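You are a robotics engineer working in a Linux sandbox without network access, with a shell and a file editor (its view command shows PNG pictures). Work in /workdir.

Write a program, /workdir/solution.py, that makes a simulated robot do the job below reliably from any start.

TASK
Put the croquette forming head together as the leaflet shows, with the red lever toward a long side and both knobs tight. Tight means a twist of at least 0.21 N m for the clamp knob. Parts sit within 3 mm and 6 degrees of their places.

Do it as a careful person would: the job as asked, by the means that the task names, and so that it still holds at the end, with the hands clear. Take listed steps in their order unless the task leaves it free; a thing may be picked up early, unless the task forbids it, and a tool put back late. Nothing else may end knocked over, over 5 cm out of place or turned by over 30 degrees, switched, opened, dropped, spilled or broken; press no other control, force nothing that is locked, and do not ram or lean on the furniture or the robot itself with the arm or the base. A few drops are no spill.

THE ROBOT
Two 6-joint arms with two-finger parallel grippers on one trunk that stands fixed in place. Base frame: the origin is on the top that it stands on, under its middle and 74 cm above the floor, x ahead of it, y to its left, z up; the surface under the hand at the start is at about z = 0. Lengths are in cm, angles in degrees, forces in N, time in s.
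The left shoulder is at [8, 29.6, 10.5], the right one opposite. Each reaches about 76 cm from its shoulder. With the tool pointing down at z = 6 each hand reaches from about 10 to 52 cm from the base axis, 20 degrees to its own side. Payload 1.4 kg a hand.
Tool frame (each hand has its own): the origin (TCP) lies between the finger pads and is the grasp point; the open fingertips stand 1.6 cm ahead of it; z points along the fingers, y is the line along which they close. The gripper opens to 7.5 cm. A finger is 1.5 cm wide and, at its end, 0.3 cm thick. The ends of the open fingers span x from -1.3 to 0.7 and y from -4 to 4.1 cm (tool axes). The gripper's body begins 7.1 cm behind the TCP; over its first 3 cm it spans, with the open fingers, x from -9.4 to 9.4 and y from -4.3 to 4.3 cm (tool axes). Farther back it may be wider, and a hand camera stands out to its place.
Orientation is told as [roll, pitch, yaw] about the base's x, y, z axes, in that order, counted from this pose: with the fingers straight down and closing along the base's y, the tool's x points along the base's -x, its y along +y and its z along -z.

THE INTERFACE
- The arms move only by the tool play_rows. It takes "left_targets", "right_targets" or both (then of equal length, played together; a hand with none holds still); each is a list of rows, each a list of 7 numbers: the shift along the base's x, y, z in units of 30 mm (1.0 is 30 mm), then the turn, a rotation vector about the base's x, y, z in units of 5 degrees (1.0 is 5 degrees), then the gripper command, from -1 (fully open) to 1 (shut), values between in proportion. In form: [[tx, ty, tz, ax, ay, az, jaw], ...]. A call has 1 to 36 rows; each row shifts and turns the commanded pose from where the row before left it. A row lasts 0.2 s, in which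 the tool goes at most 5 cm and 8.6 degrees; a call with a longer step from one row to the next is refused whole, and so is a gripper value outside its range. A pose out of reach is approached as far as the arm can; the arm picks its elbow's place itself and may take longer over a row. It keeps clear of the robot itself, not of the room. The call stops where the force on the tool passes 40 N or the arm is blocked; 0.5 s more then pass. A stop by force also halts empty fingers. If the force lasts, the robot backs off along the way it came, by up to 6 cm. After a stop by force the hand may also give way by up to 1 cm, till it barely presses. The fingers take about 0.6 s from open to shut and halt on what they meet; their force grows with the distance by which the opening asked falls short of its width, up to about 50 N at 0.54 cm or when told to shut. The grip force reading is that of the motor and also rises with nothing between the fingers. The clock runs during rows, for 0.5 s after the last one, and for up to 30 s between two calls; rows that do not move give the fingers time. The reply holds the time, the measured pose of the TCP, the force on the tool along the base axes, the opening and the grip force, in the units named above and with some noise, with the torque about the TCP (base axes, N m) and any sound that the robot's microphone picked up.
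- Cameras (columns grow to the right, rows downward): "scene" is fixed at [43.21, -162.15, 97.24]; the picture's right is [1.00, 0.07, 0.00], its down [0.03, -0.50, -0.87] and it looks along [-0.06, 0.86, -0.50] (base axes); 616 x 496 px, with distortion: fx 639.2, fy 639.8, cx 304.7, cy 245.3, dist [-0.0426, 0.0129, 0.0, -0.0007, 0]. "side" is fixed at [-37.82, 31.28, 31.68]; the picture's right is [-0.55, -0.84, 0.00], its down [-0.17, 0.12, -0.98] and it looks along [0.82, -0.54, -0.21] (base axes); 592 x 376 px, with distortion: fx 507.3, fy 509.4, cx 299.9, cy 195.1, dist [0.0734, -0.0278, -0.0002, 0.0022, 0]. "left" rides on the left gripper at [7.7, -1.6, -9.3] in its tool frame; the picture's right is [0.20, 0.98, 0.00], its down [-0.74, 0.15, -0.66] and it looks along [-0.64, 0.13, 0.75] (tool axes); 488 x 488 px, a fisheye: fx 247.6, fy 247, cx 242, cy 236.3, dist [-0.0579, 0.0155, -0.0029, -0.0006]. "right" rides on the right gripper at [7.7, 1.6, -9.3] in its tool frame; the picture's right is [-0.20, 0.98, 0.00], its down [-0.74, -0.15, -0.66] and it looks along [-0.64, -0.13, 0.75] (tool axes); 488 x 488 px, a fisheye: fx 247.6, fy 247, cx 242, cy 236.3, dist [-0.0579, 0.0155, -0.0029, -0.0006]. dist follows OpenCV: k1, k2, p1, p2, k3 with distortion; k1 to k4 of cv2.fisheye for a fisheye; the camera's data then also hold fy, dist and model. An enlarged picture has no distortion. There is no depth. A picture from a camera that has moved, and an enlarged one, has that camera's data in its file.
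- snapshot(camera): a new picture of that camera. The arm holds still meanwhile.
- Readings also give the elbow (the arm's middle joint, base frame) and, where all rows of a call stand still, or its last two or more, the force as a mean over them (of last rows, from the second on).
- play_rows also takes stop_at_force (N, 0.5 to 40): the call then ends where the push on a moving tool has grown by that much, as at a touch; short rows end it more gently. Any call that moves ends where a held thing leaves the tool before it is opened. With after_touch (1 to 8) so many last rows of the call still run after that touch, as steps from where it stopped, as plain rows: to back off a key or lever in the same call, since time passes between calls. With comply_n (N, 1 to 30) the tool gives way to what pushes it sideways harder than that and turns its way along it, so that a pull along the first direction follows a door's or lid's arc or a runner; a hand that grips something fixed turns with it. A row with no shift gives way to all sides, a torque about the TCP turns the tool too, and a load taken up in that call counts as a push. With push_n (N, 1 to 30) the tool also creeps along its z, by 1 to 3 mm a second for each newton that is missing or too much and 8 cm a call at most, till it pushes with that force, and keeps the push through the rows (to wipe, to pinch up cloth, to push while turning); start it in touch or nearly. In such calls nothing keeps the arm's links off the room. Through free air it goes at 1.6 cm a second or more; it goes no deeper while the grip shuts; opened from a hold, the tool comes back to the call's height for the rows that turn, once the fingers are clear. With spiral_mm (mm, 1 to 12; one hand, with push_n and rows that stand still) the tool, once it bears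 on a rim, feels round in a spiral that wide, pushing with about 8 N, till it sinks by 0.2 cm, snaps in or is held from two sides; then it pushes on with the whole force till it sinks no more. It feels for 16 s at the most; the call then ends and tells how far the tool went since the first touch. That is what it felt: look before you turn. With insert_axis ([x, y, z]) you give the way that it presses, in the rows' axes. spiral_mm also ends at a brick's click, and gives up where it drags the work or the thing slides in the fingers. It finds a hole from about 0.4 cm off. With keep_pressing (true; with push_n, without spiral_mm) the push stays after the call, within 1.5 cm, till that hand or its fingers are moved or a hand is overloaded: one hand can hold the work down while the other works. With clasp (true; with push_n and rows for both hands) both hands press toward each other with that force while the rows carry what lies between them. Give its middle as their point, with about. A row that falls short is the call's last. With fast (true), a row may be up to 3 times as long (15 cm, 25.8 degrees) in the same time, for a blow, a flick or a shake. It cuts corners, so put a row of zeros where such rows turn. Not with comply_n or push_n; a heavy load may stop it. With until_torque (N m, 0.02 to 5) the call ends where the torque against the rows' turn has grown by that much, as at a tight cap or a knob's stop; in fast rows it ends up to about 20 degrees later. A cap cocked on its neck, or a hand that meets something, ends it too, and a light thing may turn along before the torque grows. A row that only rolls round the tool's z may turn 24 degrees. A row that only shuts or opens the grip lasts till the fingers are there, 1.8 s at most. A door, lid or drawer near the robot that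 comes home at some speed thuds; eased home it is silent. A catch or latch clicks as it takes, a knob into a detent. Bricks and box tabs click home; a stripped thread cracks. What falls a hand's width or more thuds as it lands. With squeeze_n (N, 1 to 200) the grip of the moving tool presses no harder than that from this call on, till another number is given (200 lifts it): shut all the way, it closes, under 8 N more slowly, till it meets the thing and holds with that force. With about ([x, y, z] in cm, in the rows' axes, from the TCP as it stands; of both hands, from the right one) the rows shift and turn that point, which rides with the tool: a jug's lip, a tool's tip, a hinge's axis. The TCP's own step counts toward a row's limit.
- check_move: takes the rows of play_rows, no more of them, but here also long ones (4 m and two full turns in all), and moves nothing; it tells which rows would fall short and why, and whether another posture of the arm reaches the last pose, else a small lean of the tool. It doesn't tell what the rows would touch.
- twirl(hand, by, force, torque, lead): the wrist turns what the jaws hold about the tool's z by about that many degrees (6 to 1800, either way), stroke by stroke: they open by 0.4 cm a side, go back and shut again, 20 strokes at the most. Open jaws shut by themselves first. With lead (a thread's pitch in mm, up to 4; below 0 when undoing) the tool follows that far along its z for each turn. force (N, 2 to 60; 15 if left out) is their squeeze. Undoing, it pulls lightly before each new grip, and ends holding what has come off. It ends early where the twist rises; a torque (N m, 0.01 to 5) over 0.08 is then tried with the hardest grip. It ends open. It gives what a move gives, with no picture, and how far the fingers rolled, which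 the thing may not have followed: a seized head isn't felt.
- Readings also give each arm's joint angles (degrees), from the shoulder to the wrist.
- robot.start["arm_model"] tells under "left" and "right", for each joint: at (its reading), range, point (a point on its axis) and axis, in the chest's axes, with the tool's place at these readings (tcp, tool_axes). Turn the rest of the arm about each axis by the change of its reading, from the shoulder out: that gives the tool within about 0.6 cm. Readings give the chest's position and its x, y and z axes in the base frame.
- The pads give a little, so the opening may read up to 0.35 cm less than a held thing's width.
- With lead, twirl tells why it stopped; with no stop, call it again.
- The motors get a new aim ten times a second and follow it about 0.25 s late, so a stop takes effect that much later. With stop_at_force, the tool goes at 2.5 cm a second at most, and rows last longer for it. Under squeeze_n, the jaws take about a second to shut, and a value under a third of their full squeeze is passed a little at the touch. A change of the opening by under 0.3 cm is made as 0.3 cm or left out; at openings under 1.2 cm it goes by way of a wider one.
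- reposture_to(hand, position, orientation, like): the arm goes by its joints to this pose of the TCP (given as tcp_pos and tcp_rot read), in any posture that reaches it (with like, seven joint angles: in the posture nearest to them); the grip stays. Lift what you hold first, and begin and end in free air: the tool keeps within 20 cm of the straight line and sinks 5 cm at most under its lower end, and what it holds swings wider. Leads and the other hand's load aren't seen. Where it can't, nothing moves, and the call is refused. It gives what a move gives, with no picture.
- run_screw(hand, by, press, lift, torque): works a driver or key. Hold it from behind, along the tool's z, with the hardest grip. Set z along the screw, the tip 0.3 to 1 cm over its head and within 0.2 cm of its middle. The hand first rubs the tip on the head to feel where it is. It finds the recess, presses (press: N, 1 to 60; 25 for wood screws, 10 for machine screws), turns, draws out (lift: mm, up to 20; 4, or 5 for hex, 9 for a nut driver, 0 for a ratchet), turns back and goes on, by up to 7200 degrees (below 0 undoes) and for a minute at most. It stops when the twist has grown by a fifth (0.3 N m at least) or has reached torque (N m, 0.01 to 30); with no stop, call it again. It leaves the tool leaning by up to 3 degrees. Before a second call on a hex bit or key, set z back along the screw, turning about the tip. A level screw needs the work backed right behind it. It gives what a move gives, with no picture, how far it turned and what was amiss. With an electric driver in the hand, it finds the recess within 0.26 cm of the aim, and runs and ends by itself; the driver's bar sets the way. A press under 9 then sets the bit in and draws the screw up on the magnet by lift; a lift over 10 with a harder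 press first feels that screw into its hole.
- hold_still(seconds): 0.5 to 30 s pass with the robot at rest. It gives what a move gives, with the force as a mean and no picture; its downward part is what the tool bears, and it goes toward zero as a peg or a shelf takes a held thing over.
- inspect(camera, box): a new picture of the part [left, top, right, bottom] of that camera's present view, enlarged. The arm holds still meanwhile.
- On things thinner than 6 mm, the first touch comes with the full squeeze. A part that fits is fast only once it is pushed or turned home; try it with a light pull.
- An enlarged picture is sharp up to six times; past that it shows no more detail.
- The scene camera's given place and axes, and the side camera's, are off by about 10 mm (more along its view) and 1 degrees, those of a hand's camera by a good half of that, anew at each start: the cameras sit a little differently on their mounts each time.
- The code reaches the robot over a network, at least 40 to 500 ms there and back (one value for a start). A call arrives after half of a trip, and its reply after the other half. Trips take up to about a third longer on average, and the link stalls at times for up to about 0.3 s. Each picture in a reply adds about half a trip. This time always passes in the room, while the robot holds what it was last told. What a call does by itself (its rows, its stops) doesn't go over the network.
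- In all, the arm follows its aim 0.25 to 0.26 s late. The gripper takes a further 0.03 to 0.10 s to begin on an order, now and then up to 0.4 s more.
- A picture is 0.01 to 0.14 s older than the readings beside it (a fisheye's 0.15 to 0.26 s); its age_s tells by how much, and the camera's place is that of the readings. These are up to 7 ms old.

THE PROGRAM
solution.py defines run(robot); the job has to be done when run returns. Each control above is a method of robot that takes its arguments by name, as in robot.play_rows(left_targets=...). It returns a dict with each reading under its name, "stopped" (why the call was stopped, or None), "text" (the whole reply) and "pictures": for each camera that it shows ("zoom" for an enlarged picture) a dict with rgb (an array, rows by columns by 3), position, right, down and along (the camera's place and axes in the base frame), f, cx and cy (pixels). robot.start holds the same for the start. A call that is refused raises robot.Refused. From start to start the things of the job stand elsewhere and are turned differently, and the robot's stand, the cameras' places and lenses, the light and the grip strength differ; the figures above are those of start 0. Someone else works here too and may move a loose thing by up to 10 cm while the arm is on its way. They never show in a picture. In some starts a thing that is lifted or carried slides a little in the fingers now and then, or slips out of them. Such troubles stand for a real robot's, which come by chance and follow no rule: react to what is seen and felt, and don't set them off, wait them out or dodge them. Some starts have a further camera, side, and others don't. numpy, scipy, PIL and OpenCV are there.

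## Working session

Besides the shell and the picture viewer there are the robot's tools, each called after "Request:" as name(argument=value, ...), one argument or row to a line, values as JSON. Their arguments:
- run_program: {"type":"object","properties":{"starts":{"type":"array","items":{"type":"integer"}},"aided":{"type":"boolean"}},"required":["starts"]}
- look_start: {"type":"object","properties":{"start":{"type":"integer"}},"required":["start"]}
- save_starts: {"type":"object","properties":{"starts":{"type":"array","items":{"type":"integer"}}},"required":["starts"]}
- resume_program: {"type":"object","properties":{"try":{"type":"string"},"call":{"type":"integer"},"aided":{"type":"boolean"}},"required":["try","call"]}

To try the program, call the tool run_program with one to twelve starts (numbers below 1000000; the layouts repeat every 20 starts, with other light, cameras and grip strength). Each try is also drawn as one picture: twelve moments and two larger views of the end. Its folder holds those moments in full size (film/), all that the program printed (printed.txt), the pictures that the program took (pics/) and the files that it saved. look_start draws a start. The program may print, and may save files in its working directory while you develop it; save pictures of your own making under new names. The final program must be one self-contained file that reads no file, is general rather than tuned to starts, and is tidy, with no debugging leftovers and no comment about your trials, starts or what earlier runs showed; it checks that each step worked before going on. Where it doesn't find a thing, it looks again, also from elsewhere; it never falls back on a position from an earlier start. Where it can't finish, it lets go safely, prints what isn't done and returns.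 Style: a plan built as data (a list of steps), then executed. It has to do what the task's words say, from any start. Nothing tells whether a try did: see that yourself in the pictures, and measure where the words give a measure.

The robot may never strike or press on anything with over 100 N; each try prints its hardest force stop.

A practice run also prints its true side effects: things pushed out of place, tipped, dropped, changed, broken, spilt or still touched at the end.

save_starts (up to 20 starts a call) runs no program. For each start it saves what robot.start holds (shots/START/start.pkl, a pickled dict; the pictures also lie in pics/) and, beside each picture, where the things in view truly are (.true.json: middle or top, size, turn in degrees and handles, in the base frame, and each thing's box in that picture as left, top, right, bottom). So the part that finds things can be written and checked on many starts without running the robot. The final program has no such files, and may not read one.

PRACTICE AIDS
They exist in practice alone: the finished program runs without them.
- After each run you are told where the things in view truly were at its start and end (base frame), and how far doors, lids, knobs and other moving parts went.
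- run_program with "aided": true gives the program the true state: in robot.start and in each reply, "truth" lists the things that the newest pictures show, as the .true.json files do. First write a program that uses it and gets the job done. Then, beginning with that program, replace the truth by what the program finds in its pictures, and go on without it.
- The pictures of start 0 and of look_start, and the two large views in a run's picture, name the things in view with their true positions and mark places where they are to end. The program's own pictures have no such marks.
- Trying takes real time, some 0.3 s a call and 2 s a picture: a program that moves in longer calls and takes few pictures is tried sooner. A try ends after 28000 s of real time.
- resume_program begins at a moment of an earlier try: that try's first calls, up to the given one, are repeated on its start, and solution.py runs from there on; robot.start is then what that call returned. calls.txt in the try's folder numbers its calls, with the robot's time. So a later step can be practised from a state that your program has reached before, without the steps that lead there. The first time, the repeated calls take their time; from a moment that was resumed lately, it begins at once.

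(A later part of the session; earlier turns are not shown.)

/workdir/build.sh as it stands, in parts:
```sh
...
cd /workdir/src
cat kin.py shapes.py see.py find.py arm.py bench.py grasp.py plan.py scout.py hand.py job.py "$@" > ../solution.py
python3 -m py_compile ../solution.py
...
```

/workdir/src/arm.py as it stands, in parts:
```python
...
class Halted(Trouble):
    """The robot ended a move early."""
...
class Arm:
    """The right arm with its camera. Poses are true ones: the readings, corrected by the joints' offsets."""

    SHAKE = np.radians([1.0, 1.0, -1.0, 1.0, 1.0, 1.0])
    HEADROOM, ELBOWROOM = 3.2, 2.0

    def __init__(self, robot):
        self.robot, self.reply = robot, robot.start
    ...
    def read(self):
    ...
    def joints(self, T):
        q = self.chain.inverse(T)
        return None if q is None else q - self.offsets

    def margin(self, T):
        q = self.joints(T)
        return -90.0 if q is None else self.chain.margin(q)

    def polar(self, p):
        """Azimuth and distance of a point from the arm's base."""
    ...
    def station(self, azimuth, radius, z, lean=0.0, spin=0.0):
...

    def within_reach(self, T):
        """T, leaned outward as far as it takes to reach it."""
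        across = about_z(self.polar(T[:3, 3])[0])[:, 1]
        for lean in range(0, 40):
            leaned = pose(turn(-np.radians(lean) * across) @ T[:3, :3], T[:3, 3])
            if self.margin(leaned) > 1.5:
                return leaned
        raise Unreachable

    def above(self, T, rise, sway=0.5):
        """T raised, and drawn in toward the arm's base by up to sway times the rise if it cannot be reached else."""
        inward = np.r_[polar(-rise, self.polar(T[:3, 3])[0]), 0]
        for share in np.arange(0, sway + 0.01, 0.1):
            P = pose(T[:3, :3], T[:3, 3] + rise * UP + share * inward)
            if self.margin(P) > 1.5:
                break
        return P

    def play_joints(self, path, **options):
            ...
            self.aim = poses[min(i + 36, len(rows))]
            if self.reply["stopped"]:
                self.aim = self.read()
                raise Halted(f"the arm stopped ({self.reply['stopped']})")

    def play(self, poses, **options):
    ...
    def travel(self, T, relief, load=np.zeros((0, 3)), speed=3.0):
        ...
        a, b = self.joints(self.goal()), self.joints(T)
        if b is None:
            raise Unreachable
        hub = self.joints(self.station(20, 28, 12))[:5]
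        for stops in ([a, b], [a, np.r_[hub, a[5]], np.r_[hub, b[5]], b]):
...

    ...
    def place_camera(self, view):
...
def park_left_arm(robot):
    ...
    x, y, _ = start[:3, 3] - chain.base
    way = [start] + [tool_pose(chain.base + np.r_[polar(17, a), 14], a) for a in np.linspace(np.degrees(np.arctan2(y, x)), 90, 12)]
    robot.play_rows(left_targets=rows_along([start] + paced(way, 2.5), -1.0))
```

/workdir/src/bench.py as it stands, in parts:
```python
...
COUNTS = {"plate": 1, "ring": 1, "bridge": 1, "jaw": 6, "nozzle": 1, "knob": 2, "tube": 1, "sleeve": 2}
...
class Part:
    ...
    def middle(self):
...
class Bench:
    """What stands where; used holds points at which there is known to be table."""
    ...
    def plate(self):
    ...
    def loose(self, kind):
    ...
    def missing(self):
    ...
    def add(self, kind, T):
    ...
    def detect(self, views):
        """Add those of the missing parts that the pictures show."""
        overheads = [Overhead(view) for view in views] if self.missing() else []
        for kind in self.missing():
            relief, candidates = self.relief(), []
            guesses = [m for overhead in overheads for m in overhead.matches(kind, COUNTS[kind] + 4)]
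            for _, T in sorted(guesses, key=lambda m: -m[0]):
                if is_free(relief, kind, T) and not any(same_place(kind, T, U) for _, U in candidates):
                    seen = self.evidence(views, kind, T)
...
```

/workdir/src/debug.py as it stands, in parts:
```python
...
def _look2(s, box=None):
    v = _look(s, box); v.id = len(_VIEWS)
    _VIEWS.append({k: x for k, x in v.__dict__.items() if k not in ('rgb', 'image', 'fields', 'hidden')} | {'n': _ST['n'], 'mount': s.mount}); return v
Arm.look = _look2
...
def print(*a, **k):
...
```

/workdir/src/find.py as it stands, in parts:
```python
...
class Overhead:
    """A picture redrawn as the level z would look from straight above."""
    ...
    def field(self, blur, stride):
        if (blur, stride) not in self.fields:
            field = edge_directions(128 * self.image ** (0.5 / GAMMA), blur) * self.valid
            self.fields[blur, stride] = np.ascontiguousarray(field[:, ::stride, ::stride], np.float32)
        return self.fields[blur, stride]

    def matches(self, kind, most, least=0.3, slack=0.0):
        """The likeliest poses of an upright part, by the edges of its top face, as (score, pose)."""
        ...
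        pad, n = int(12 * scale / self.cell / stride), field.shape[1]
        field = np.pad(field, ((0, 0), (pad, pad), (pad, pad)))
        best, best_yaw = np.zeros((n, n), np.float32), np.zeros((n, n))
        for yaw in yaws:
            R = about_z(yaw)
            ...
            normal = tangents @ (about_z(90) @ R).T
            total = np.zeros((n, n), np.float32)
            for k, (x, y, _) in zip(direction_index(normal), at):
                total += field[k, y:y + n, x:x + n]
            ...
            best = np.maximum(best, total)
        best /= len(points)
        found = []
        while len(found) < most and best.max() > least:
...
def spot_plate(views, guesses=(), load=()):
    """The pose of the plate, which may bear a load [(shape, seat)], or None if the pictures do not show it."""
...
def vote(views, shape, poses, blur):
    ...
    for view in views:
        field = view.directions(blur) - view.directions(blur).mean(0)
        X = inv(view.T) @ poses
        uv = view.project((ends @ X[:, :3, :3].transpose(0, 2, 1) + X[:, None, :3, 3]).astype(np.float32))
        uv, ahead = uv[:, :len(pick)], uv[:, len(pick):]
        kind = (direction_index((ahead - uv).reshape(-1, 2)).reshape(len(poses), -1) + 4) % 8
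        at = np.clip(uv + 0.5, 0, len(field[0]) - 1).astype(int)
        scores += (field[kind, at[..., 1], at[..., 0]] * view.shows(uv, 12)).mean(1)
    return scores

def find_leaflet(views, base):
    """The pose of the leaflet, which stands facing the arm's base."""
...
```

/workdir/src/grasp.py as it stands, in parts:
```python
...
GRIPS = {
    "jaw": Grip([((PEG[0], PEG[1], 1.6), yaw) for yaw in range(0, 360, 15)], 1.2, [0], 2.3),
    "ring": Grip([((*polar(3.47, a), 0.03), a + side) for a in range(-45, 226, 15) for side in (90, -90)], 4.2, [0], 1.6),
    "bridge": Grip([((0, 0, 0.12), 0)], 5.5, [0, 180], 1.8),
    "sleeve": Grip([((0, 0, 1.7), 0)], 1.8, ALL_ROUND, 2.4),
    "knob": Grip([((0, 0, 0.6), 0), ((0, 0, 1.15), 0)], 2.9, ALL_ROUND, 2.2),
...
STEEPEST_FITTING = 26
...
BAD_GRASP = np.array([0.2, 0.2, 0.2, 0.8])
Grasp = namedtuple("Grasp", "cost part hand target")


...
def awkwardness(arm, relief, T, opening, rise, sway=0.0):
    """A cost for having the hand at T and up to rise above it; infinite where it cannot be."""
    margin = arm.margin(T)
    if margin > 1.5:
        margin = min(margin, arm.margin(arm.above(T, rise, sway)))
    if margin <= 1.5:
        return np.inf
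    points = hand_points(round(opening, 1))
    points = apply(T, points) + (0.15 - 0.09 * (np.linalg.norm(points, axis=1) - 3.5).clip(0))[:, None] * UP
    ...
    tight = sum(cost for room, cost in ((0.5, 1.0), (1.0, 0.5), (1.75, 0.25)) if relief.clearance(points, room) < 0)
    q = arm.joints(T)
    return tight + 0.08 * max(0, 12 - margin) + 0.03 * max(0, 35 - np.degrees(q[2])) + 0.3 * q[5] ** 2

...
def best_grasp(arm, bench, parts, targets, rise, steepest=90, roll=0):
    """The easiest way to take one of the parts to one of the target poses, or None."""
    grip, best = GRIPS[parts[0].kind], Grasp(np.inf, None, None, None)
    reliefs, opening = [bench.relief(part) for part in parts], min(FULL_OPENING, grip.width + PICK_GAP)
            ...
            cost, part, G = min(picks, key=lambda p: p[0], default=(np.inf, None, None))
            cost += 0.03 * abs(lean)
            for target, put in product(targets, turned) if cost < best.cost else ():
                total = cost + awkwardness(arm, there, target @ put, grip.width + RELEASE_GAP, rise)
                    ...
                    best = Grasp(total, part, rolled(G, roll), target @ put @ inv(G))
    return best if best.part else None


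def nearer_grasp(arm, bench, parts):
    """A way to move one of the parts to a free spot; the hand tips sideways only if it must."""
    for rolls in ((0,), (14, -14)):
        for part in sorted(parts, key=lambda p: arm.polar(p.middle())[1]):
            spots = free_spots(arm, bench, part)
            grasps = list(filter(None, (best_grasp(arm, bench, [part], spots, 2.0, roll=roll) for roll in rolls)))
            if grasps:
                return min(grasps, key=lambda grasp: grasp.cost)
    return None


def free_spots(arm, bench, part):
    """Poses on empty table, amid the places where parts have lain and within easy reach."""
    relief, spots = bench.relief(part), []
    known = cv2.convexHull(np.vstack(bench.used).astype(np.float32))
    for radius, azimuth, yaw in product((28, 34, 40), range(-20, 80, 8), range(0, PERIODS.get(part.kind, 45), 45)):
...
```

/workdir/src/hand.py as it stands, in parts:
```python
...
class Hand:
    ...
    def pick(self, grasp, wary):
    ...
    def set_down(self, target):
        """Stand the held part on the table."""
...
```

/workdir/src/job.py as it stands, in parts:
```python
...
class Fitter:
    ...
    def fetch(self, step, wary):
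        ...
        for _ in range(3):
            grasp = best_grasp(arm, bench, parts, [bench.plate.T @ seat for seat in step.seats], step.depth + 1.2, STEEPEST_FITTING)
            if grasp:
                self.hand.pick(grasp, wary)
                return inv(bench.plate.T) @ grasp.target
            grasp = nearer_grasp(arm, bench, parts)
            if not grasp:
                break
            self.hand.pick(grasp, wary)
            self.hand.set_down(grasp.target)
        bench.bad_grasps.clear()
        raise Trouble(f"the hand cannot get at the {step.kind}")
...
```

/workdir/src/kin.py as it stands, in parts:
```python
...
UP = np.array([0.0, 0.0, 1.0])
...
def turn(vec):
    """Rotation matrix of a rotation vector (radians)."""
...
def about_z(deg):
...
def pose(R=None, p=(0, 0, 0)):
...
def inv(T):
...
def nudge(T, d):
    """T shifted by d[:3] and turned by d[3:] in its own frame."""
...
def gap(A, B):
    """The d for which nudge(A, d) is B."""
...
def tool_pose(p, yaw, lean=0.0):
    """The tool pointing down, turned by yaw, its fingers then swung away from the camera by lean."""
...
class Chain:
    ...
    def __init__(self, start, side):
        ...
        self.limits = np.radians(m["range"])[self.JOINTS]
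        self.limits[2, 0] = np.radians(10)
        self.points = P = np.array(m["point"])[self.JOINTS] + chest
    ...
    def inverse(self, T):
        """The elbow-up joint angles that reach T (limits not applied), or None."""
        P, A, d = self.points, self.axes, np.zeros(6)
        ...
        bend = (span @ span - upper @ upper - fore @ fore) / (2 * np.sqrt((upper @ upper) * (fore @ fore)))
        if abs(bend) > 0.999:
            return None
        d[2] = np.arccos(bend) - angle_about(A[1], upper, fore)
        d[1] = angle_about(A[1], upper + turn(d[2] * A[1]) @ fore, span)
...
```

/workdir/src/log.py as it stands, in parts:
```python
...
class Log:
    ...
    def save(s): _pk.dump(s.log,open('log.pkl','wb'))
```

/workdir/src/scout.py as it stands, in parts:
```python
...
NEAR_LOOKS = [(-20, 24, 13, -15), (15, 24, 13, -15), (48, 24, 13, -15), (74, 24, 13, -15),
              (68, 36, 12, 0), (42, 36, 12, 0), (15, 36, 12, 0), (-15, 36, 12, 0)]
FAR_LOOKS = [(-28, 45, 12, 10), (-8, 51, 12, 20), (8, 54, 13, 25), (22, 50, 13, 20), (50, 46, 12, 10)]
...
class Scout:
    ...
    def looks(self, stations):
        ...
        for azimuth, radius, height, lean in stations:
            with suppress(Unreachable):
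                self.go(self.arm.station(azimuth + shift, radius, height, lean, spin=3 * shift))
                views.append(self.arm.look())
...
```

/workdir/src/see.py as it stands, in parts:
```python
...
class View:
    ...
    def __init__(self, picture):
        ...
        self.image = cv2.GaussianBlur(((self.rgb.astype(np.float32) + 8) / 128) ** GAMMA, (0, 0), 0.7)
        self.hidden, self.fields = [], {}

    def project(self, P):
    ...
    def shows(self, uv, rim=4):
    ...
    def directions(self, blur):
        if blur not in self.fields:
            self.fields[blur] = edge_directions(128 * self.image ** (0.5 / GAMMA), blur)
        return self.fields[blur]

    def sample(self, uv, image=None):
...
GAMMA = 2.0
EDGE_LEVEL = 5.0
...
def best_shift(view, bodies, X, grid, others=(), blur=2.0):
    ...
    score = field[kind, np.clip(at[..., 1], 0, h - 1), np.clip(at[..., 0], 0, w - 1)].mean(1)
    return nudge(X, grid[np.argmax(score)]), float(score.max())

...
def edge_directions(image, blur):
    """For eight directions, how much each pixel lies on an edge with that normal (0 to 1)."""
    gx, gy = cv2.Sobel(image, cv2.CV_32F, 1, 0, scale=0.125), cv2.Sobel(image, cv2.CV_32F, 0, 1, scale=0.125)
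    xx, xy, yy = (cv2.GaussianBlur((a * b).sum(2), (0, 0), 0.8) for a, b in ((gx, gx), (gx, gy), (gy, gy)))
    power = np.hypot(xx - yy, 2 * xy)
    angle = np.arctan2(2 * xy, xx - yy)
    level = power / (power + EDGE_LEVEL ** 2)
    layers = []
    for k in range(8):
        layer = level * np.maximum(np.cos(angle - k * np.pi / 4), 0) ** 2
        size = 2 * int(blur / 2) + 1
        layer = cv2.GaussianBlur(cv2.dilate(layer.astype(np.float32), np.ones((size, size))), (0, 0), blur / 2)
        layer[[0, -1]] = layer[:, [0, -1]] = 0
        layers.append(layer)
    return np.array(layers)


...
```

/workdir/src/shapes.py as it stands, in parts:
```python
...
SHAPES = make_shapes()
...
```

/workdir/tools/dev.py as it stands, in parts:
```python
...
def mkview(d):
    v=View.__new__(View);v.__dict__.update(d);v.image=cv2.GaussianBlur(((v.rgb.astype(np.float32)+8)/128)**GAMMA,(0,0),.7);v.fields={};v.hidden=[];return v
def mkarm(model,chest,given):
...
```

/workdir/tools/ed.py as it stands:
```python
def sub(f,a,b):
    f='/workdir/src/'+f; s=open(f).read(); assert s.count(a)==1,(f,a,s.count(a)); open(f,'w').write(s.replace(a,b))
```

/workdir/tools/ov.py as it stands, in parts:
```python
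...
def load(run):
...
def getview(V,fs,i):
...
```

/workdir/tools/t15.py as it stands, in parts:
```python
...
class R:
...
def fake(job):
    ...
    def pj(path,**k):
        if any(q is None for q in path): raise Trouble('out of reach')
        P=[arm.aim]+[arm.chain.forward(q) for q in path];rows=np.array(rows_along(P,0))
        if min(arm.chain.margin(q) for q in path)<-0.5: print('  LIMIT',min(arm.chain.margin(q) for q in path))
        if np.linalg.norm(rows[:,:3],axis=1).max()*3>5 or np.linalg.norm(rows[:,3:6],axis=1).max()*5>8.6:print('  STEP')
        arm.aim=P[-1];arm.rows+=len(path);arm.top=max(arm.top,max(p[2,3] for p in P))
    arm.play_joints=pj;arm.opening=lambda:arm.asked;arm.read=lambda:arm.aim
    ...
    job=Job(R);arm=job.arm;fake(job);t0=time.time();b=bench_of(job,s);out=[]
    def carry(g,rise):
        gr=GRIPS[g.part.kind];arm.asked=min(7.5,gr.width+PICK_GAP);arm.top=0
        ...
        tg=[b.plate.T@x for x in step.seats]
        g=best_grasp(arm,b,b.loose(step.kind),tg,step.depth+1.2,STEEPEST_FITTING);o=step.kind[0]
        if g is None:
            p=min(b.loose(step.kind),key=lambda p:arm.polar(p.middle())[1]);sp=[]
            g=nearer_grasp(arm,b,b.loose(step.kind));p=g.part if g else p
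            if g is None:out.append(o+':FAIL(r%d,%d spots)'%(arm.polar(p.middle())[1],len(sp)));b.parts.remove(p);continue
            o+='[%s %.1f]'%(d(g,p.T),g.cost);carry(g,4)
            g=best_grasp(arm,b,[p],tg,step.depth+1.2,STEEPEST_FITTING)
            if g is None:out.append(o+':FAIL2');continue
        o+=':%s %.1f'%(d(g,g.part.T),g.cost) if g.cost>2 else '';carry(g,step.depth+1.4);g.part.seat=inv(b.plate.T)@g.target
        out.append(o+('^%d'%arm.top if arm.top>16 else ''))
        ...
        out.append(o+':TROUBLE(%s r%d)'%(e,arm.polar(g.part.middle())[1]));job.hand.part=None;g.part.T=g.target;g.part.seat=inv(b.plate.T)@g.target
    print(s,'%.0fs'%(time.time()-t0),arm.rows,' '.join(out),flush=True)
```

```bash
cd /workdir; python3 - <<'E'
exec(open('tools/ed.py').read())
sub('see.py',"""        self.hidden, self.fields = [], {}
""","""        self.hidden, self.field = [], (None, None)
""")
sub('see.py',"""        if blur not in self.fields:
            self.fields[blur] = edge_directions(128 * self.image ** (0.5 / GAMMA), blur)
        return self.fields[blur]
""","""        if self.field[0] != blur:
            self.field = blur, edge_directions(self.image, blur)
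        return self.field[1]
""")
sub('see.py',"""    return nudge(X, grid[np.argmax(score)]), float(score.max())""","""    return nudge(X, grid[np.argmax(score)]), float(score.max()) / 255""")
sub('see.py','''with that normal (0 to 1)."""
''','''with that normal (0 to 255)."""
    image = 128 * image ** (0.5 / GAMMA)
''')
sub('see.py',"""    power = np.hypot(xx - yy, 2 * xy)
    angle = np.arctan2(2 * xy, xx - yy)
    level = power / (power + EDGE_LEVEL ** 2)
    layers = []
    for k in range(8):
        layer = level * np.maximum(np.cos(angle - k * np.pi / 4), 0) ** 2
        size = 2 * int(blur / 2) + 1
        layer = cv2.GaussianBlur(cv2.dilate(layer.astype(np.float32), np.ones((size, size))), (0, 0), blur / 2)
        layer[[0, -1]] = layer[:, [0, -1]] = 0
        layers.append(layer)
    return np.array(layers)
""","""    power = cv2.magnitude(xx - yy, 2 * xy) + 1e-6
    level, cosine, sine = 255 * power / (power + EDGE_LEVEL ** 2), (xx - yy) / power, 2 * xy / power
    layers, size = np.zeros((8, *level.shape), np.uint8), 2 * int(blur / 2) + 1
    for layer, angle in zip(layers, range(0, 360, 45)):
        x, y = map(float, polar(1, angle))
        along = cv2.dilate(level * np.maximum(x * cosine + y * sine, 0) ** 2, np.ones((size, size)))
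        layer[1:-1, 1:-1] = cv2.GaussianBlur(along, (0, 0), blur / 2)[1:-1, 1:-1]
    return layers
""")
sub('find.py',"""            field = edge_directions(128 * self.image ** (0.5 / GAMMA), blur) * self.valid
            self.fields[blur, stride] = np.ascontiguousarray(field[:, ::stride, ::stride], np.float32)
""","""            self.fields[blur, stride] = (edge_directions(self.image, blur) * self.valid)[:, ::stride, ::stride]
""")
sub('find.py',"""        field = np.pad(field, ((0, 0), (pad, pad), (pad, pad)))
        best, best_yaw = np.zeros((n, n), np.float32), np.zeros((n, n))
""","""        field = np.pad(field, ((0, 0), (pad, pad), (pad, pad))).astype(np.uint16)
        best, best_yaw = np.zeros((n, n), np.uint16), np.zeros((n, n))
""")
sub('find.py',"""            total = np.zeros((n, n), np.float32)
""","""            total = np.zeros_like(best)
""")
sub('find.py',"""        best /= len(points)
""","""        best = best / (255 * len(points))
""")
sub('find.py',"""        field = view.directions(blur) - view.directions(blur).mean(0)
        X =""","""        X =""")
sub('find.py',"""        at = np.clip(uv + 0.5, 0, len(field[0]) - 1).astype(int)
        scores += (field[kind, at[..., 1], at[..., 0]] * view.shows(uv, 12)).mean(1)
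""","""        field = view.directions(blur)
        x, y = np.clip(uv + 0.5, 0, len(field[0]) - 1).astype(int).transpose(2, 0, 1)
        scores += ((field[kind, y, x] - field.mean(0, np.float32)[y, x]) * view.shows(uv, 12)).mean(1)
""")
sub('bench.py',"""        overheads = [Overhead(view) for view in views] if self.missing() else []
        for kind in self.missing():
            relief, candidates = self.relief(), []
            guesses = [m for overhead in overheads for m in overhead.matches(kind, COUNTS[kind] + 4)]
            for _, T in sorted(guesses, key=lambda m: -m[0]):
""","""        guesses = {kind: [] for kind in self.missing()}
        for overhead in map(Overhead, views if guesses else []):
            for kind in guesses:
                guesses[kind] += overhead.matches(kind, COUNTS[kind] + 4)
        for kind in guesses:
            relief, candidates = self.relief(), []
            for _, T in sorted(guesses[kind], key=lambda m: -m[0]):
""")
E
cat > tools/t17.py <<'E'
# replay the survey's vision from a run's pictures, with profile
exec(open('/workdir/tools/ov.py').read().split("if __name__")[0])
import time,cProfile,pstats,resource
run=glob.glob(f'/workdir/runs/{sys.argv[1]}')[0];s=int(run.split('start')[1]);V,F,C,fs=load(run)
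d=pickle.load(open(sorted(glob.glob(run+'/state*.pkl'),key=os.path.getmtime)[0],'rb'))
class R: start=d['start']
arm=Arm(R);arm.offsets,arm.mount=d['offsets'],d['mount']
views=[]
for i,v in enumerate(V):
    if v['fisheye'] is None and len(views)>8 and 'far' in globals(): break
    if v['fisheye'] is not None:
        if len(views)==8: far=1
        views.append(arm.place_camera(getview(V,fs,i)))
views=views[:13]
def go():
    b=Bench(arm.chain.base);t=time.time();P=spot_plate(views[:8]);print('plate',time.time()-t)
    b.add('plate',d['parts'][0][1]);b.fixtures.append((SHAPES['leaflet'],find_leaflet(views[:8],arm.chain.base)));print('leaflet',time.time()-t,gap(d['leaflet'],b.fixtures[1][1]))
    b.detect(views);print('detect',time.time()-t,b.missing());return b
pr=cProfile.Profile();b=pr.runcall(go);pstats.Stats(pr).sort_stats('tottime').print_stats(12)
print([(p.kind,p.middle()[:2].round(1).tolist()) for p in b.parts],resource.getrusage(0).ru_maxrss/1e3)
E
sed -i "s/'image', 'fields', 'hidden'/'image', 'field', 'hidden'/" src/debug.py; sed -i "s/v.fields={}/v.field=(None,None)/" tools/dev.py; python3 tools/t17.py 020_start20 2>&1 | cut -c1-170 | grep -v '^$'
```

```text
plate 1.6666028499603271
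leaflet 5.983741044998169 [0. 0. 0. 0. 0. 0.]
detect 26.28357434272766 []
         5111460 function calls (5111444 primitive calls) in 26.284 seconds
   Ordered by: internal time
   List reduced from 298 to 12 due to restriction <12>
   ncalls  tottime  percall  cumtime  percall filename:lineno(function)
   395288    5.909    0.000    5.909    0.000 {method 'reduce' of 'numpy.ufunc' objects}
    81701    3.712    0.000    6.141    0.000 <string>:56(blocks)
       99    2.084    0.021    3.127    0.032 <string>:54(matches)
    28363    1.725    0.000    3.670    0.000 <string>:87(blocks)
       42    1.493    0.036    4.286    0.102 <string>:117(vote)
    11340    1.390    0.000    1.611    0.000 <string>:19(project)
     2871    1.091    0.000    2.949    0.001 <string>:87(peaks)
     1394    0.849    0.001   17.789    0.013 <string>:107(fit_edges)
     8634    0.676    0.000    0.676    0.000 {remap}
     2706    0.590    0.000    0.590    0.000 <string>:31(shows)
     3127    0.369    0.000    0.411    0.000 <string>:152(direction_index)
      550    0.330    0.001    0.330    0.001 {GaussianBlur}
[('plate', [46.3, -20.2]), ('ring', [53.6, -39.0]), ('bridge', [27.6, -37.1]), ('jaw', [21.6, 13.3]), ('jaw', [36.9, -6.7]), ('jaw', [27.2, -16.6]), ('jaw', [17.3, 3.4]),
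```

```bash
cd /workdir; python3 - <<'E'
exec(open('tools/ed.py').read())
sub('kin.py',"self.limits[2, 0] = np.radians(10)","self.limits[2, 0] = np.radians(22)")
sub('kin.py','''"""The elbow-up joint angles that reach T (limits not applied), or None."""''','''"""The elbow-up joint angles that come nearest to T (limits not applied)."""''')
sub('kin.py',"""        if abs(bend) > 0.999:
            return None
        d[2] = np.arccos(bend) - angle""","""        d[2] = np.arccos(np.clip(bend, -1, 1)) - angle""")
sub('arm.py',"""        q = self.chain.inverse(T)
        return None if q is None else q - self.offsets

    def margin(self, T):
        q = self.joints(T)
        return -90.0 if q is None else self.chain.margin(q)
""","""        return self.chain.inverse(T) - self.offsets

    def margin(self, T):
        return self.chain.margin(self.joints(T))

    def stretch(self, T):
        \"\"\"Degrees by which the elbow is too straight; there the joints' friction reads as a great force.\"\"\"
        return max(0.0, self.EASY_ELBOW - np.degrees(self.joints(T)[2]))
""")
sub('arm.py',"HEADROOM, ELBOWROOM = 3.2, 2.0","HEADROOM, ELBOWROOM, EASY_ELBOW = 3.2, 2.0, 44.0")
sub('arm.py',"""        if any(q is None for q in path):
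            raise Unreachable
""","""        if self.chain.margin(path[-1]) < -3:
            raise Unreachable
""")
sub('arm.py',"""            if self.reply["stopped"]:
                self.aim = self.read()
                raise Halted(f"the arm stopped ({self.reply['stopped']})")
""","""            if self.reply["stopped"] or "out of reach" in self.reply["text"]:
                self.aim = self.read()
                raise Halted(f"the arm stopped ({self.reply['stopped'] or 'it fell short'})")
""")
sub('arm.py',"""        q = self.joints(T)
        return [q] if q is None else [q + self.SHAKE""","""        return [self.joints(T) + self.SHAKE""")
sub('arm.py',"""        if b is None:
            raise Unreachable
""","")
sub('arm.py',"""np.linspace(np.degrees(np.arctan2(y, x)), 90, 12)]
""","""np.linspace(np.degrees(np.arctan2(y, x)), 90, 12)]
    way.append(tool_pose(chain.base + (0, 32, 15), 90))
""")
sub('grasp.py',"""    q = arm.joints(T)
    return tight + 0.08 * max(0, 12 - margin) + 0.03 * max(0, 35 - np.degrees(q[2])) + 0.3 * q[5] ** 2""","""    return tight + 0.08 * max(0, 12 - margin) + 0.15 * arm.stretch(T) + 0.3 * arm.joints(T)[5] ** 2""")
E
sed -i 's/if g.cost>2 else/if g.cost>2 or arm.stretch(g.part.T@g.hand) else/' tools/t15.py
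(python3 tools/t15.py 0 1 2 3 4 5 6 7 8 9 > /tmp/a.txt 2>&1 &  python3 tools/t15.py 10 11 12 13 14 15 16 17 18 19 > /tmp/b.txt 2>&1; wait); cat /tmp/a.txt /tmp/b.txt
```

```text
0 13s 632 j j j j j j r s s b k (180/0) k (160/14) n[45/45/e49/r0 1.5] t[42/-33/e46/r0 1.4]^16
1 7s 623 j j j j j j r s s b k (180/0) k (180/7) n[38/0/e48/r0 1.1] t^16
2 7s 646 j j j j j j r s s b k (180/0) k (180/0) n[45/0/e51/r0 1.4] t^16
3 6s 591 j j j j j j r s s b k (120/19) k (180/0) n t^16
4 6s 600 j j j j j j r s s b k (180/0) k (160/7) n t^16
5 5s 567 j j j j j j r s s b k (180/0) k (180/0) n t^16
6 9s 637 j j j j j j:19/-63/e48/r0 2.3 r s s b k (180/0) k[42/-36/e44/r0 1.4] (180/7) n t^16
7 9s 684 j j j j j j[32/-11/e47/r0 1.0] r:25/-20/e26/r0 4.8 s s b:11/35/e93/r0 2.8 k (180/0) k (120/14) n[50/-38/e48/r0 1.7] t^16
8 9s 654 j j j j j j:7/55/e147/r0 2.8 r s s b k (180/7) k[50/28/e26/r13 5.5] (120/25) n t^16
9 5s 561 j j j j j j r s s b k (180/0) k (180/7) n:24/-114/e26/r0 5.9 t^16
10 6s 564 j j j j j j r s s b k (180/0) k (180/0) n t^16
11 6s 582 j j j j j j r s s b k (180/0) k (180/7) n t^16
12 8s 613 j j j j j j r s s b k (180/0) k (180/7) n[38/-3/e55/r0 1.1] t:11/29/e104/r0 2.2^16
13 6s 594 j j j j j j r s s b k (180/0) k (180/0) n t^16
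14 8s 616 j j j j j j r s s b k (180/0) k (180/0) n[42/-33/e51/r0 1.4] t^16
15 7s 694 j j j j j j[11/28/e144/r0 0.7] r s s[42/-1/e51/r0 1.3] b k (180/0) k (180/7) n t^16
16 8s 681 j j j j j j:25/46/e48/r0 2.0 r s s[45/-10/e47/r0 1.4] b k (180/0) k (180/0) n[32/-4/e50/r0 1.0] t^16
17 5s 654 j j j j j j r:25/-7/e26/r0 4.7 s s b:24/-106/e146/r0 4.5 k (180/0) k (180/0) n t^16
18 7s 649 j j j j j j r s s b:24/-107/e150/r0 3.6 k (180/0) k (180/0) n:25/1/e40/r0 1.7 t[45/1/e49/r0 1.4]^16
19 6s 650 j j j j j j:25/-70/e44/r0 3.4 r s s b k (180/0) k:14/0/e42/r0 0.6 (180/0) n[32/-2/e43/r0 1.0] t^16
```

```bash
cd /workdir; python3 - <<'E'
exec(open('tools/ed.py').read())
sub('grasp.py',"""    \"\"\"A way to move one of the parts to a free spot; the hand tips sideways only if it must.\"\"\"
    for rolls in ((0,), (14, -14)):
        for part in sorted(parts, key=lambda p: arm.polar(p.middle())[1]):
            spots = free_spots(arm, bench, part)
            grasps = list(filter(None, (best_grasp(arm, bench, [part], spots, 2.0, roll=roll) for roll in rolls)))
            if grasps:
                return min(grasps, key=lambda grasp: grasp.cost)
    return None
""","""    \"\"\"A way to move one of the parts to a free spot; the hand tips sideways only if it must.\"\"\"
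    best = NO_GRASP
    for roll, part in product(ROLLS, parts):
        if best.cost > EASY_GRASP:
            best = min(best, best_grasp(arm, bench, [part], free_spots(arm, bench, part), 2.0, roll=roll), key=lambda g: g.cost)
    return best


def choose_grasp(arm, bench, parts, targets, rise):
    \"\"\"The grasp to go on with, and whether it takes a part to a target or only to a better place.\"\"\"
    direct = best_grasp(arm, bench, parts, targets, rise, STEEPEST_FITTING)
    detour = nearer_grasp(arm, bench, parts) if direct.cost > EASY_GRASP else NO_GRASP
    return (detour, False) if detour.cost + DETOUR_COST < direct.cost else (direct, True)
""")
sub('grasp.py',"""Grasp = namedtuple("Grasp", "cost part hand target")
""","""ROLLS = (0, 14, -14, 22, -22)
EASY_GRASP, DETOUR_COST = 3.0, 1.5
Grasp = namedtuple("Grasp", "cost part hand target")
NO_GRASP = Grasp(np.inf, None, None, None)
""")
sub('grasp.py',"""one of the target poses, or None.\"\"\"
    grip, best = GRIPS[parts[0].kind], Grasp(np.inf, None, None, None)""","""one of the target poses.\"\"\"
    grip, best = GRIPS[parts[0].kind], NO_GRASP""")
sub('grasp.py',"    return best if best.part else None\n","    return best\n")
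sub('grasp.py',"cost += 0.03 * abs(lean)\n","cost += 0.03 * abs(lean) + 0.05 * abs(roll)\n")
sub('job.py',"""            grasp = best_grasp(arm, bench, parts, [bench.plate.T @ seat for seat in step.seats], step.depth + 1.2, STEEPEST_FITTING)
            if grasp:
                self.hand.pick(grasp, wary)
                return inv(bench.plate.T) @ grasp.target
            grasp = nearer_grasp(arm, bench, parts)
            if not grasp:
                break
            self.hand.pick(grasp, wary)
            self.hand.set_down(grasp.target)
""","""            grasp, direct = choose_grasp(arm, bench, parts, [bench.plate.T @ seat for seat in step.seats], step.depth + 1.2)
            if grasp is NO_GRASP:
                break
            self.hand.pick(grasp, wary)
            if direct:
                return inv(bench.plate.T) @ grasp.target
            self.hand.set_down(grasp.target)
""")
s=open('tools/t15.py').read()
a=s.index("        g=best_grasp(arm,b,b.loose");b=s.index("        o+=':%s %.1f'")
s=s[:a]+"""        o=step.kind[0]
        for _ in range(3):
            g,direct=choose_grasp(arm,b,b.loose(step.kind),tg,step.depth+1.2)
            if direct: break
            o+='[%s %.1f]'%(d(g,g.part.T),g.cost);carry(g,4)
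        if g is NO_GRASP or not direct: out.append(o+':FAIL');continue
"""+s[b:]
open('tools/t15.py','w').write(s)
E
(python3 tools/t15.py 7 8 9 > /tmp/a.txt 2>&1 &  python3 tools/t15.py 17 18 19 > /tmp/b.txt 2>&1; wait); cat /tmp/a.txt /tmp/b.txt
```

```text
7 10s 725 j j j j j j[32/-11/e47/r0 1.0] r[32/2/e48/r0 1.0] s s b:11/35/e93/r0 2.8 k (180/0) k (120/14) n[50/-38/e48/r0 1.7] t^16
8 12s 654 j j j j j j:7/55/e147/r0 2.8 r s s b k (180/7) k[52/33/e42/r21 3.6] (120/25) n t^16
9 7s 583 j j j j j j r s s b k (180/0) k (180/7) n[38/-36/e49/r0 1.3] t^16
17 7s 696 j j j j j j r[32/6/e46/r0 1.0] s s b:24/-106/e146/r0 4.5 k (180/0) k (180/0) n t^16
18 7s 649 j j j j j j r s s b:24/-107/e150/r0 3.6 k (180/0) k (180/0) n:25/1/e40/r0 1.7 t[45/1/e49/r0 1.4]^16
19 7s 687 j j j j j j[19/-7/e58/r0 0.6] r s s b k (180/0) k:14/0/e42/r0 0.6 (180/0) n[32/-2/e43/r0 1.0] t^16
```

```bash
cd /workdir; python3 - <<'E'
exec(open('tools/ed.py').read())
sub('arm.py','''    def within_reach(self, T):
        """T, leaned outward as far as it takes to reach it."""
        across = about_z(self.polar(T[:3, 3])[0])[:, 1]
        for lean in range(0, 40):
            leaned = pose(turn(-np.radians(lean) * across) @ T[:3, :3], T[:3, 3])
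            if self.margin(leaned) > 1.5:
                return leaned
        raise Unreachable

    def above(self, T, rise, sway=0.5):
        """T raised, and drawn in toward the arm's base by up to sway times the rise if it cannot be reached else."""
        inward = np.r_[polar(-rise, self.polar(T[:3, 3])[0]), 0]
        for share in np.arange(0, sway + 0.01, 0.1):
            P = pose(T[:3, :3], T[:3, 3] + rise * UP + share * inward)
            if self.margin(P) > 1.5:
                break
        return P
''','''    def easiest(self, poses):
        """The first of the poses that the arm takes with ease, or else the one that strains it least."""
        strains = []
        for T in poses:
            strains.append((self.stretch(T) if self.margin(T) > 1.5 else np.inf, T))
            if strains[-1][0] < 4:
                break
        return min(strains, key=lambda strain: strain[0])[1]

    def within_reach(self, T):
        """T, leaned outward as far as it takes to reach it."""
        across = about_z(self.polar(T[:3, 3])[0])[:, 1]
        T = self.easiest(pose(turn(-np.radians(lean) * across) @ T[:3, :3], T[:3, 3]) for lean in range(40))
        if self.margin(T) <= 1.5:
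            raise Unreachable
        return T

    def above(self, T, rise, sway=0.5):
        """T raised, and drawn in toward the arm's base by up to sway times the rise if that is easier."""
        inward = np.r_[polar(-rise, self.polar(T[:3, 3])[0]), 0]
        return self.easiest(pose(T[:3, :3], T[:3, 3] + rise * UP + share * inward) for share in np.arange(0, sway + 0.01, 0.1))
''')
sub('grasp.py',"""    margin = arm.margin(T)
    if margin > 1.5:
        margin = min(margin, arm.margin(arm.above(T, rise, sway)))
    if margin <= 1.5:
        return np.inf
""","""    top = T if arm.margin(T) <= 1.5 else arm.above(T, rise, sway)
    margin = min(arm.margin(T), arm.margin(top))
    if margin <= 1.5:
        return np.inf
""")
sub('grasp.py',"0.15 * arm.stretch(T)","0.15 * max(arm.stretch(T), arm.stretch(top) - 4)")
sub('scout.py',"""            with suppress(Unreachable):
                self.go(self.arm.station(azimuth""","""            with suppress(Unreachable, Halted):
                self.go(self.arm.station(azimuth""")
sub('scout.py',"""            with suppress(Unreachable):
                self.go(aimed""","""            with suppress(Unreachable, Halted):
                self.go(aimed""")
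s=open('tools/t15.py').read()
s=s.replace("arm.aim=P[-1];","arm.emin=min([getattr(arm,'emin',99)]+[np.degrees(q[2]) for q in path]);arm.aim=P[-1];").replace("arm.rows,' '","arm.rows,'emin %d'%arm.emin,' '").replace("    def carry(g,rise):","    for stn in NEAR_LOOKS+FAR_LOOKS: job.scout.go(arm.station(*stn))\n    def carry(g,rise):")
open('tools/t15.py','w').write(s)
E
(python3 tools/t15.py 0 1 2 3 4 5 6 7 8 9 > /tmp/a.txt 2>&1 &  python3 tools/t15.py 10 11 12 13 14 15 16 17 18 19 > /tmp/b.txt 2>&1; wait); cat /tmp/a.txt /tmp/b.txt
```

```text
0 19s 830 emin 40 j j j j j j r s s b k (180/0) k (160/14) n[45/45/e49/r0 1.5] t[42/-33/e46/r0 1.4]^16
1 11s 796 emin 40 j j j j j j r s s b k (180/0) k (180/7) n[38/0/e48/r0 1.1] t^16
2 11s 819 emin 40 j j j j j j r s s b k (180/0) k (180/0) n[45/0/e51/r0 1.4] t^16
3 10s 762 emin 40 j j j j j j r s s b k (120/19) k (180/0) n t^16
4 9s 784 emin 40 j j j j j j r s s b k (180/0) k (160/7) n t^16
5 7s 737 emin 40 j j j j j j r s s b k (180/0) k (180/0) n t^16
6 14s 809 emin 40 j j j j j j:19/-63/e48/r0 2.3 r s s b k (180/0) k[42/-36/e44/r0 1.4] (180/7) n t^16
7 16s 898 emin 39 j j j j j j[32/-11/e47/r0 1.0] r[32/2/e48/r0 1.0] s s b:11/35/e93/r0 2.8 k (180/0) k (120/14) n[50/-38/e48/r0 1.7] t^16
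8 22s 835 emin 40 j j j j j j:7/55/e147/r0 2.8 r s s b k (180/7) k[52/33/e42/r21 3.6] (120/25) n t^16
9 11s 752 emin 40 j j j j j j r s s b k (180/0) k (180/7) n[38/-36/e49/r0 1.3] t^16
10 9s 738 emin 40 j j j j j j r s s b k (180/0) k (180/0) n t^16
11 9s 750 emin 40 j j j j j j r s s b k (180/0) k (180/7) n t^16
12 12s 784 emin 40 j j j j j j r s s b k (180/0) k (180/7) n[38/-3/e55/r0 1.1] t:11/29/e104/r0 2.2^16
13 9s 766 emin 40 j j j j j j r s s b k (180/0) k (180/0) n t^16
14 13s 783 emin 40 j j j j j j r s s b k (180/0) k (180/0) n[42/-33/e51/r0 1.4] t^16
15 11s 870 emin 40 j j j j j j[11/28/e144/r0 0.7] r s s[42/-1/e51/r0 1.3] b k (180/0) k (180/7) n t^16
16 13s 852 emin 40 j j j j j j:25/46/e48/r0 2.0 r s s[45/-10/e47/r0 1.4] b k (180/0) k (180/0) n[32/-4/e50/r0 1.0] t^16
17 9s 871 emin 40 j j j j j j r[32/6/e46/r0 1.0] s s b:24/-106/e146/r0 4.5 k (180/0) k (180/0) n t^16
18 12s 829 emin 40 j j j j j j r s s b:24/-107/e150/r0 3.6 k (180/0) k (180/0) n:25/1/e40/r0 1.4 t[45/1/e49/r0 1.4]^16
19 11s 858 emin 40 j j j j j j[19/-7/e58/r0 0.6] r s s b k (180/0) k:14/0/e42/r0 0.6 (180/0) n[32/-2/e43/r0 1.0] t^16
```

```bash
cd /workdir; grep -n -B8 "TROUBLE" runs/020_start23/log.txt | grep -v "settle\|level" | cut -c1-150 | head -70; grep -n -B4 "TROUBLE.*stiff" runs/020_start22/log.txt | cut -c1-150
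```

```text
455- 438 2726   insert
458- 441 2742   check
459- 442 2743    fit v146 plate share 0.82 n 147 [ 0.06  0.05  0.05 -0.92  0.2   0.05]
460- 442 2743    fit v146 knob share 0.72 n 205 [-0.18 -0.19  0.27  0.85  1.31  0.17]
461: 442 2743 TROUBLE second knob on its stud: the knob does not sit right
--
533- 496 2943   insert
536- 499 2963   check
537- 500 2965    fit v170 plate share 0.83 n 213 [ 0.1   0.09 -0.05 -0.75  0.06  0.06]
538- 500 2965    fit v170 knob share 0.70 n 197 [-0.23 -0.13  0.35  0.72  0.88  0.15]
539: 500 2965 TROUBLE second knob on its stud: the knob does not sit right
--
567- 530 3085   insert
570- 533 3109   check
571- 534 3111    fit v183 plate share 0.84 n 199 [-0.01  0.05 -0.03 -0.62 -0.04 -0.02]
572- 534 3111    fit v183 knob share 0.72 n 197 [-0.16 -0.12  0.26 -0.52  0.78  0.26]
573: 534 3111 TROUBLE second knob on its stud: the knob does not sit right
--
601- 563 3225   insert
604- 566 3247   check
605- 567 3249    fit v196 plate share 0.84 n 198 [ 0.01  0.02 -0.02 -0.61 -0.09 -0.05]
606- 567 3249    fit v196 knob share 0.71 n 197 [-0.17 -0.11  0.28  0.1   1.    0.03]
607: 567 3249 TROUBLE second knob on its stud: the knob does not sit right
--
659- 611 3445   insert
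662- 614 3469   check
663- 615 3471    fit v215 plate share 0.83 n 209 [ 0.02  0.08 -0.   -0.55 -0.2  -0.16]
664- 615 3471    fit v215 knob share 0.71 n 197 [-0.17 -0.08  0.26  0.43  1.19  0.1 ]
665: 615 3471 TROUBLE second knob on its stud: the knob does not sit right
--
737- 669 3715   insert
740- 672 3740   check
741- 673 3742    fit v239 plate share 0.84 n 207 [-0.07  0.04 -0.06 -0.58 -0.08 -0.13]
742- 673 3742    fit v239 knob share 0.72 n 197 [-0.21 -0.11  0.3   0.15  1.34  0.24]
743: 673 3742 TROUBLE second knob on its stud: the knob does not sit right
--
803- 721 3988   insert
806- 724 4011   check
807- 725 4013    fit v260 plate share 0.83 n 204 [ 0.03  0.1  -0.03 -0.56 -0.11 -0.16]
808- 725 4013    fit v260 knob share 0.71 n 197 [-0.17 -0.12  0.26 -0.83  0.85  0.18]
809: 725 4013 TROUBLE second knob on its stud: the knob does not sit right
810: 726 4017 TROUBLE Not done: second knob on its stud; second knob screwed tight; nozzle in the bridge; filling tube in the nozzle
811: 726 4017 TROUBLE calls 726 time 4017
600- 571 3941   TIGHTEN True idle 0.07 [0.14 0.19 0.21 0.27 0.31 0.45 0.45 0.49]
601- 574 3953    fit v178 plate share 0.82 n 439 [-0.1  -0.04 -0.23 -2.69 -0.36 -0.14]
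602- 574 3953    fit v178 knob share 0.69 n 194 [-0.08 -0.05  0.42  1.21 -0.1   0.53]
603- 574 3953   KNOB height 0.59 plate [ 37.   -13.35] 124.2
604: 574 3953 TROUBLE second knob screwed tight: the knob is stiff but not down
--
623- 599 4076   TIGHTEN True idle 0.05 [0.35 0.5  0.64]
624- 602 4088    fit v187 plate share 0.83 n 416 [-0.11  0.03 -0.08 -1.64 -0.36 -0.18]
625- 602 4088    fit v187 knob share 0.71 n 194 [-0.12 -0.02  0.27  0.52 -0.98 -0.69]
626- 602 4088   KNOB height 0.42 plate [ 36.91 -13.39] 124.3
627: 602 4088 TROUBLE second knob screwed tight: the knob is stiff but not down
```

```bash
cd /workdir; python3 tools/ov.py 020_start23 146 170 && cp /tmp/a.png /tmp/b.png; python3 tools/ov.py 020_start22 178 187; python3 -c "
from PIL import Image
a=Image.open('/tmp/a.png');b=Image.open('/tmp/b.png');c=Image.new('RGB',(a.width,a.height*2));c.paste(b,(0,0));c.paste(a,(0,a.height));c.save('/tmp/a.png')"
```

```text
(no output)
```

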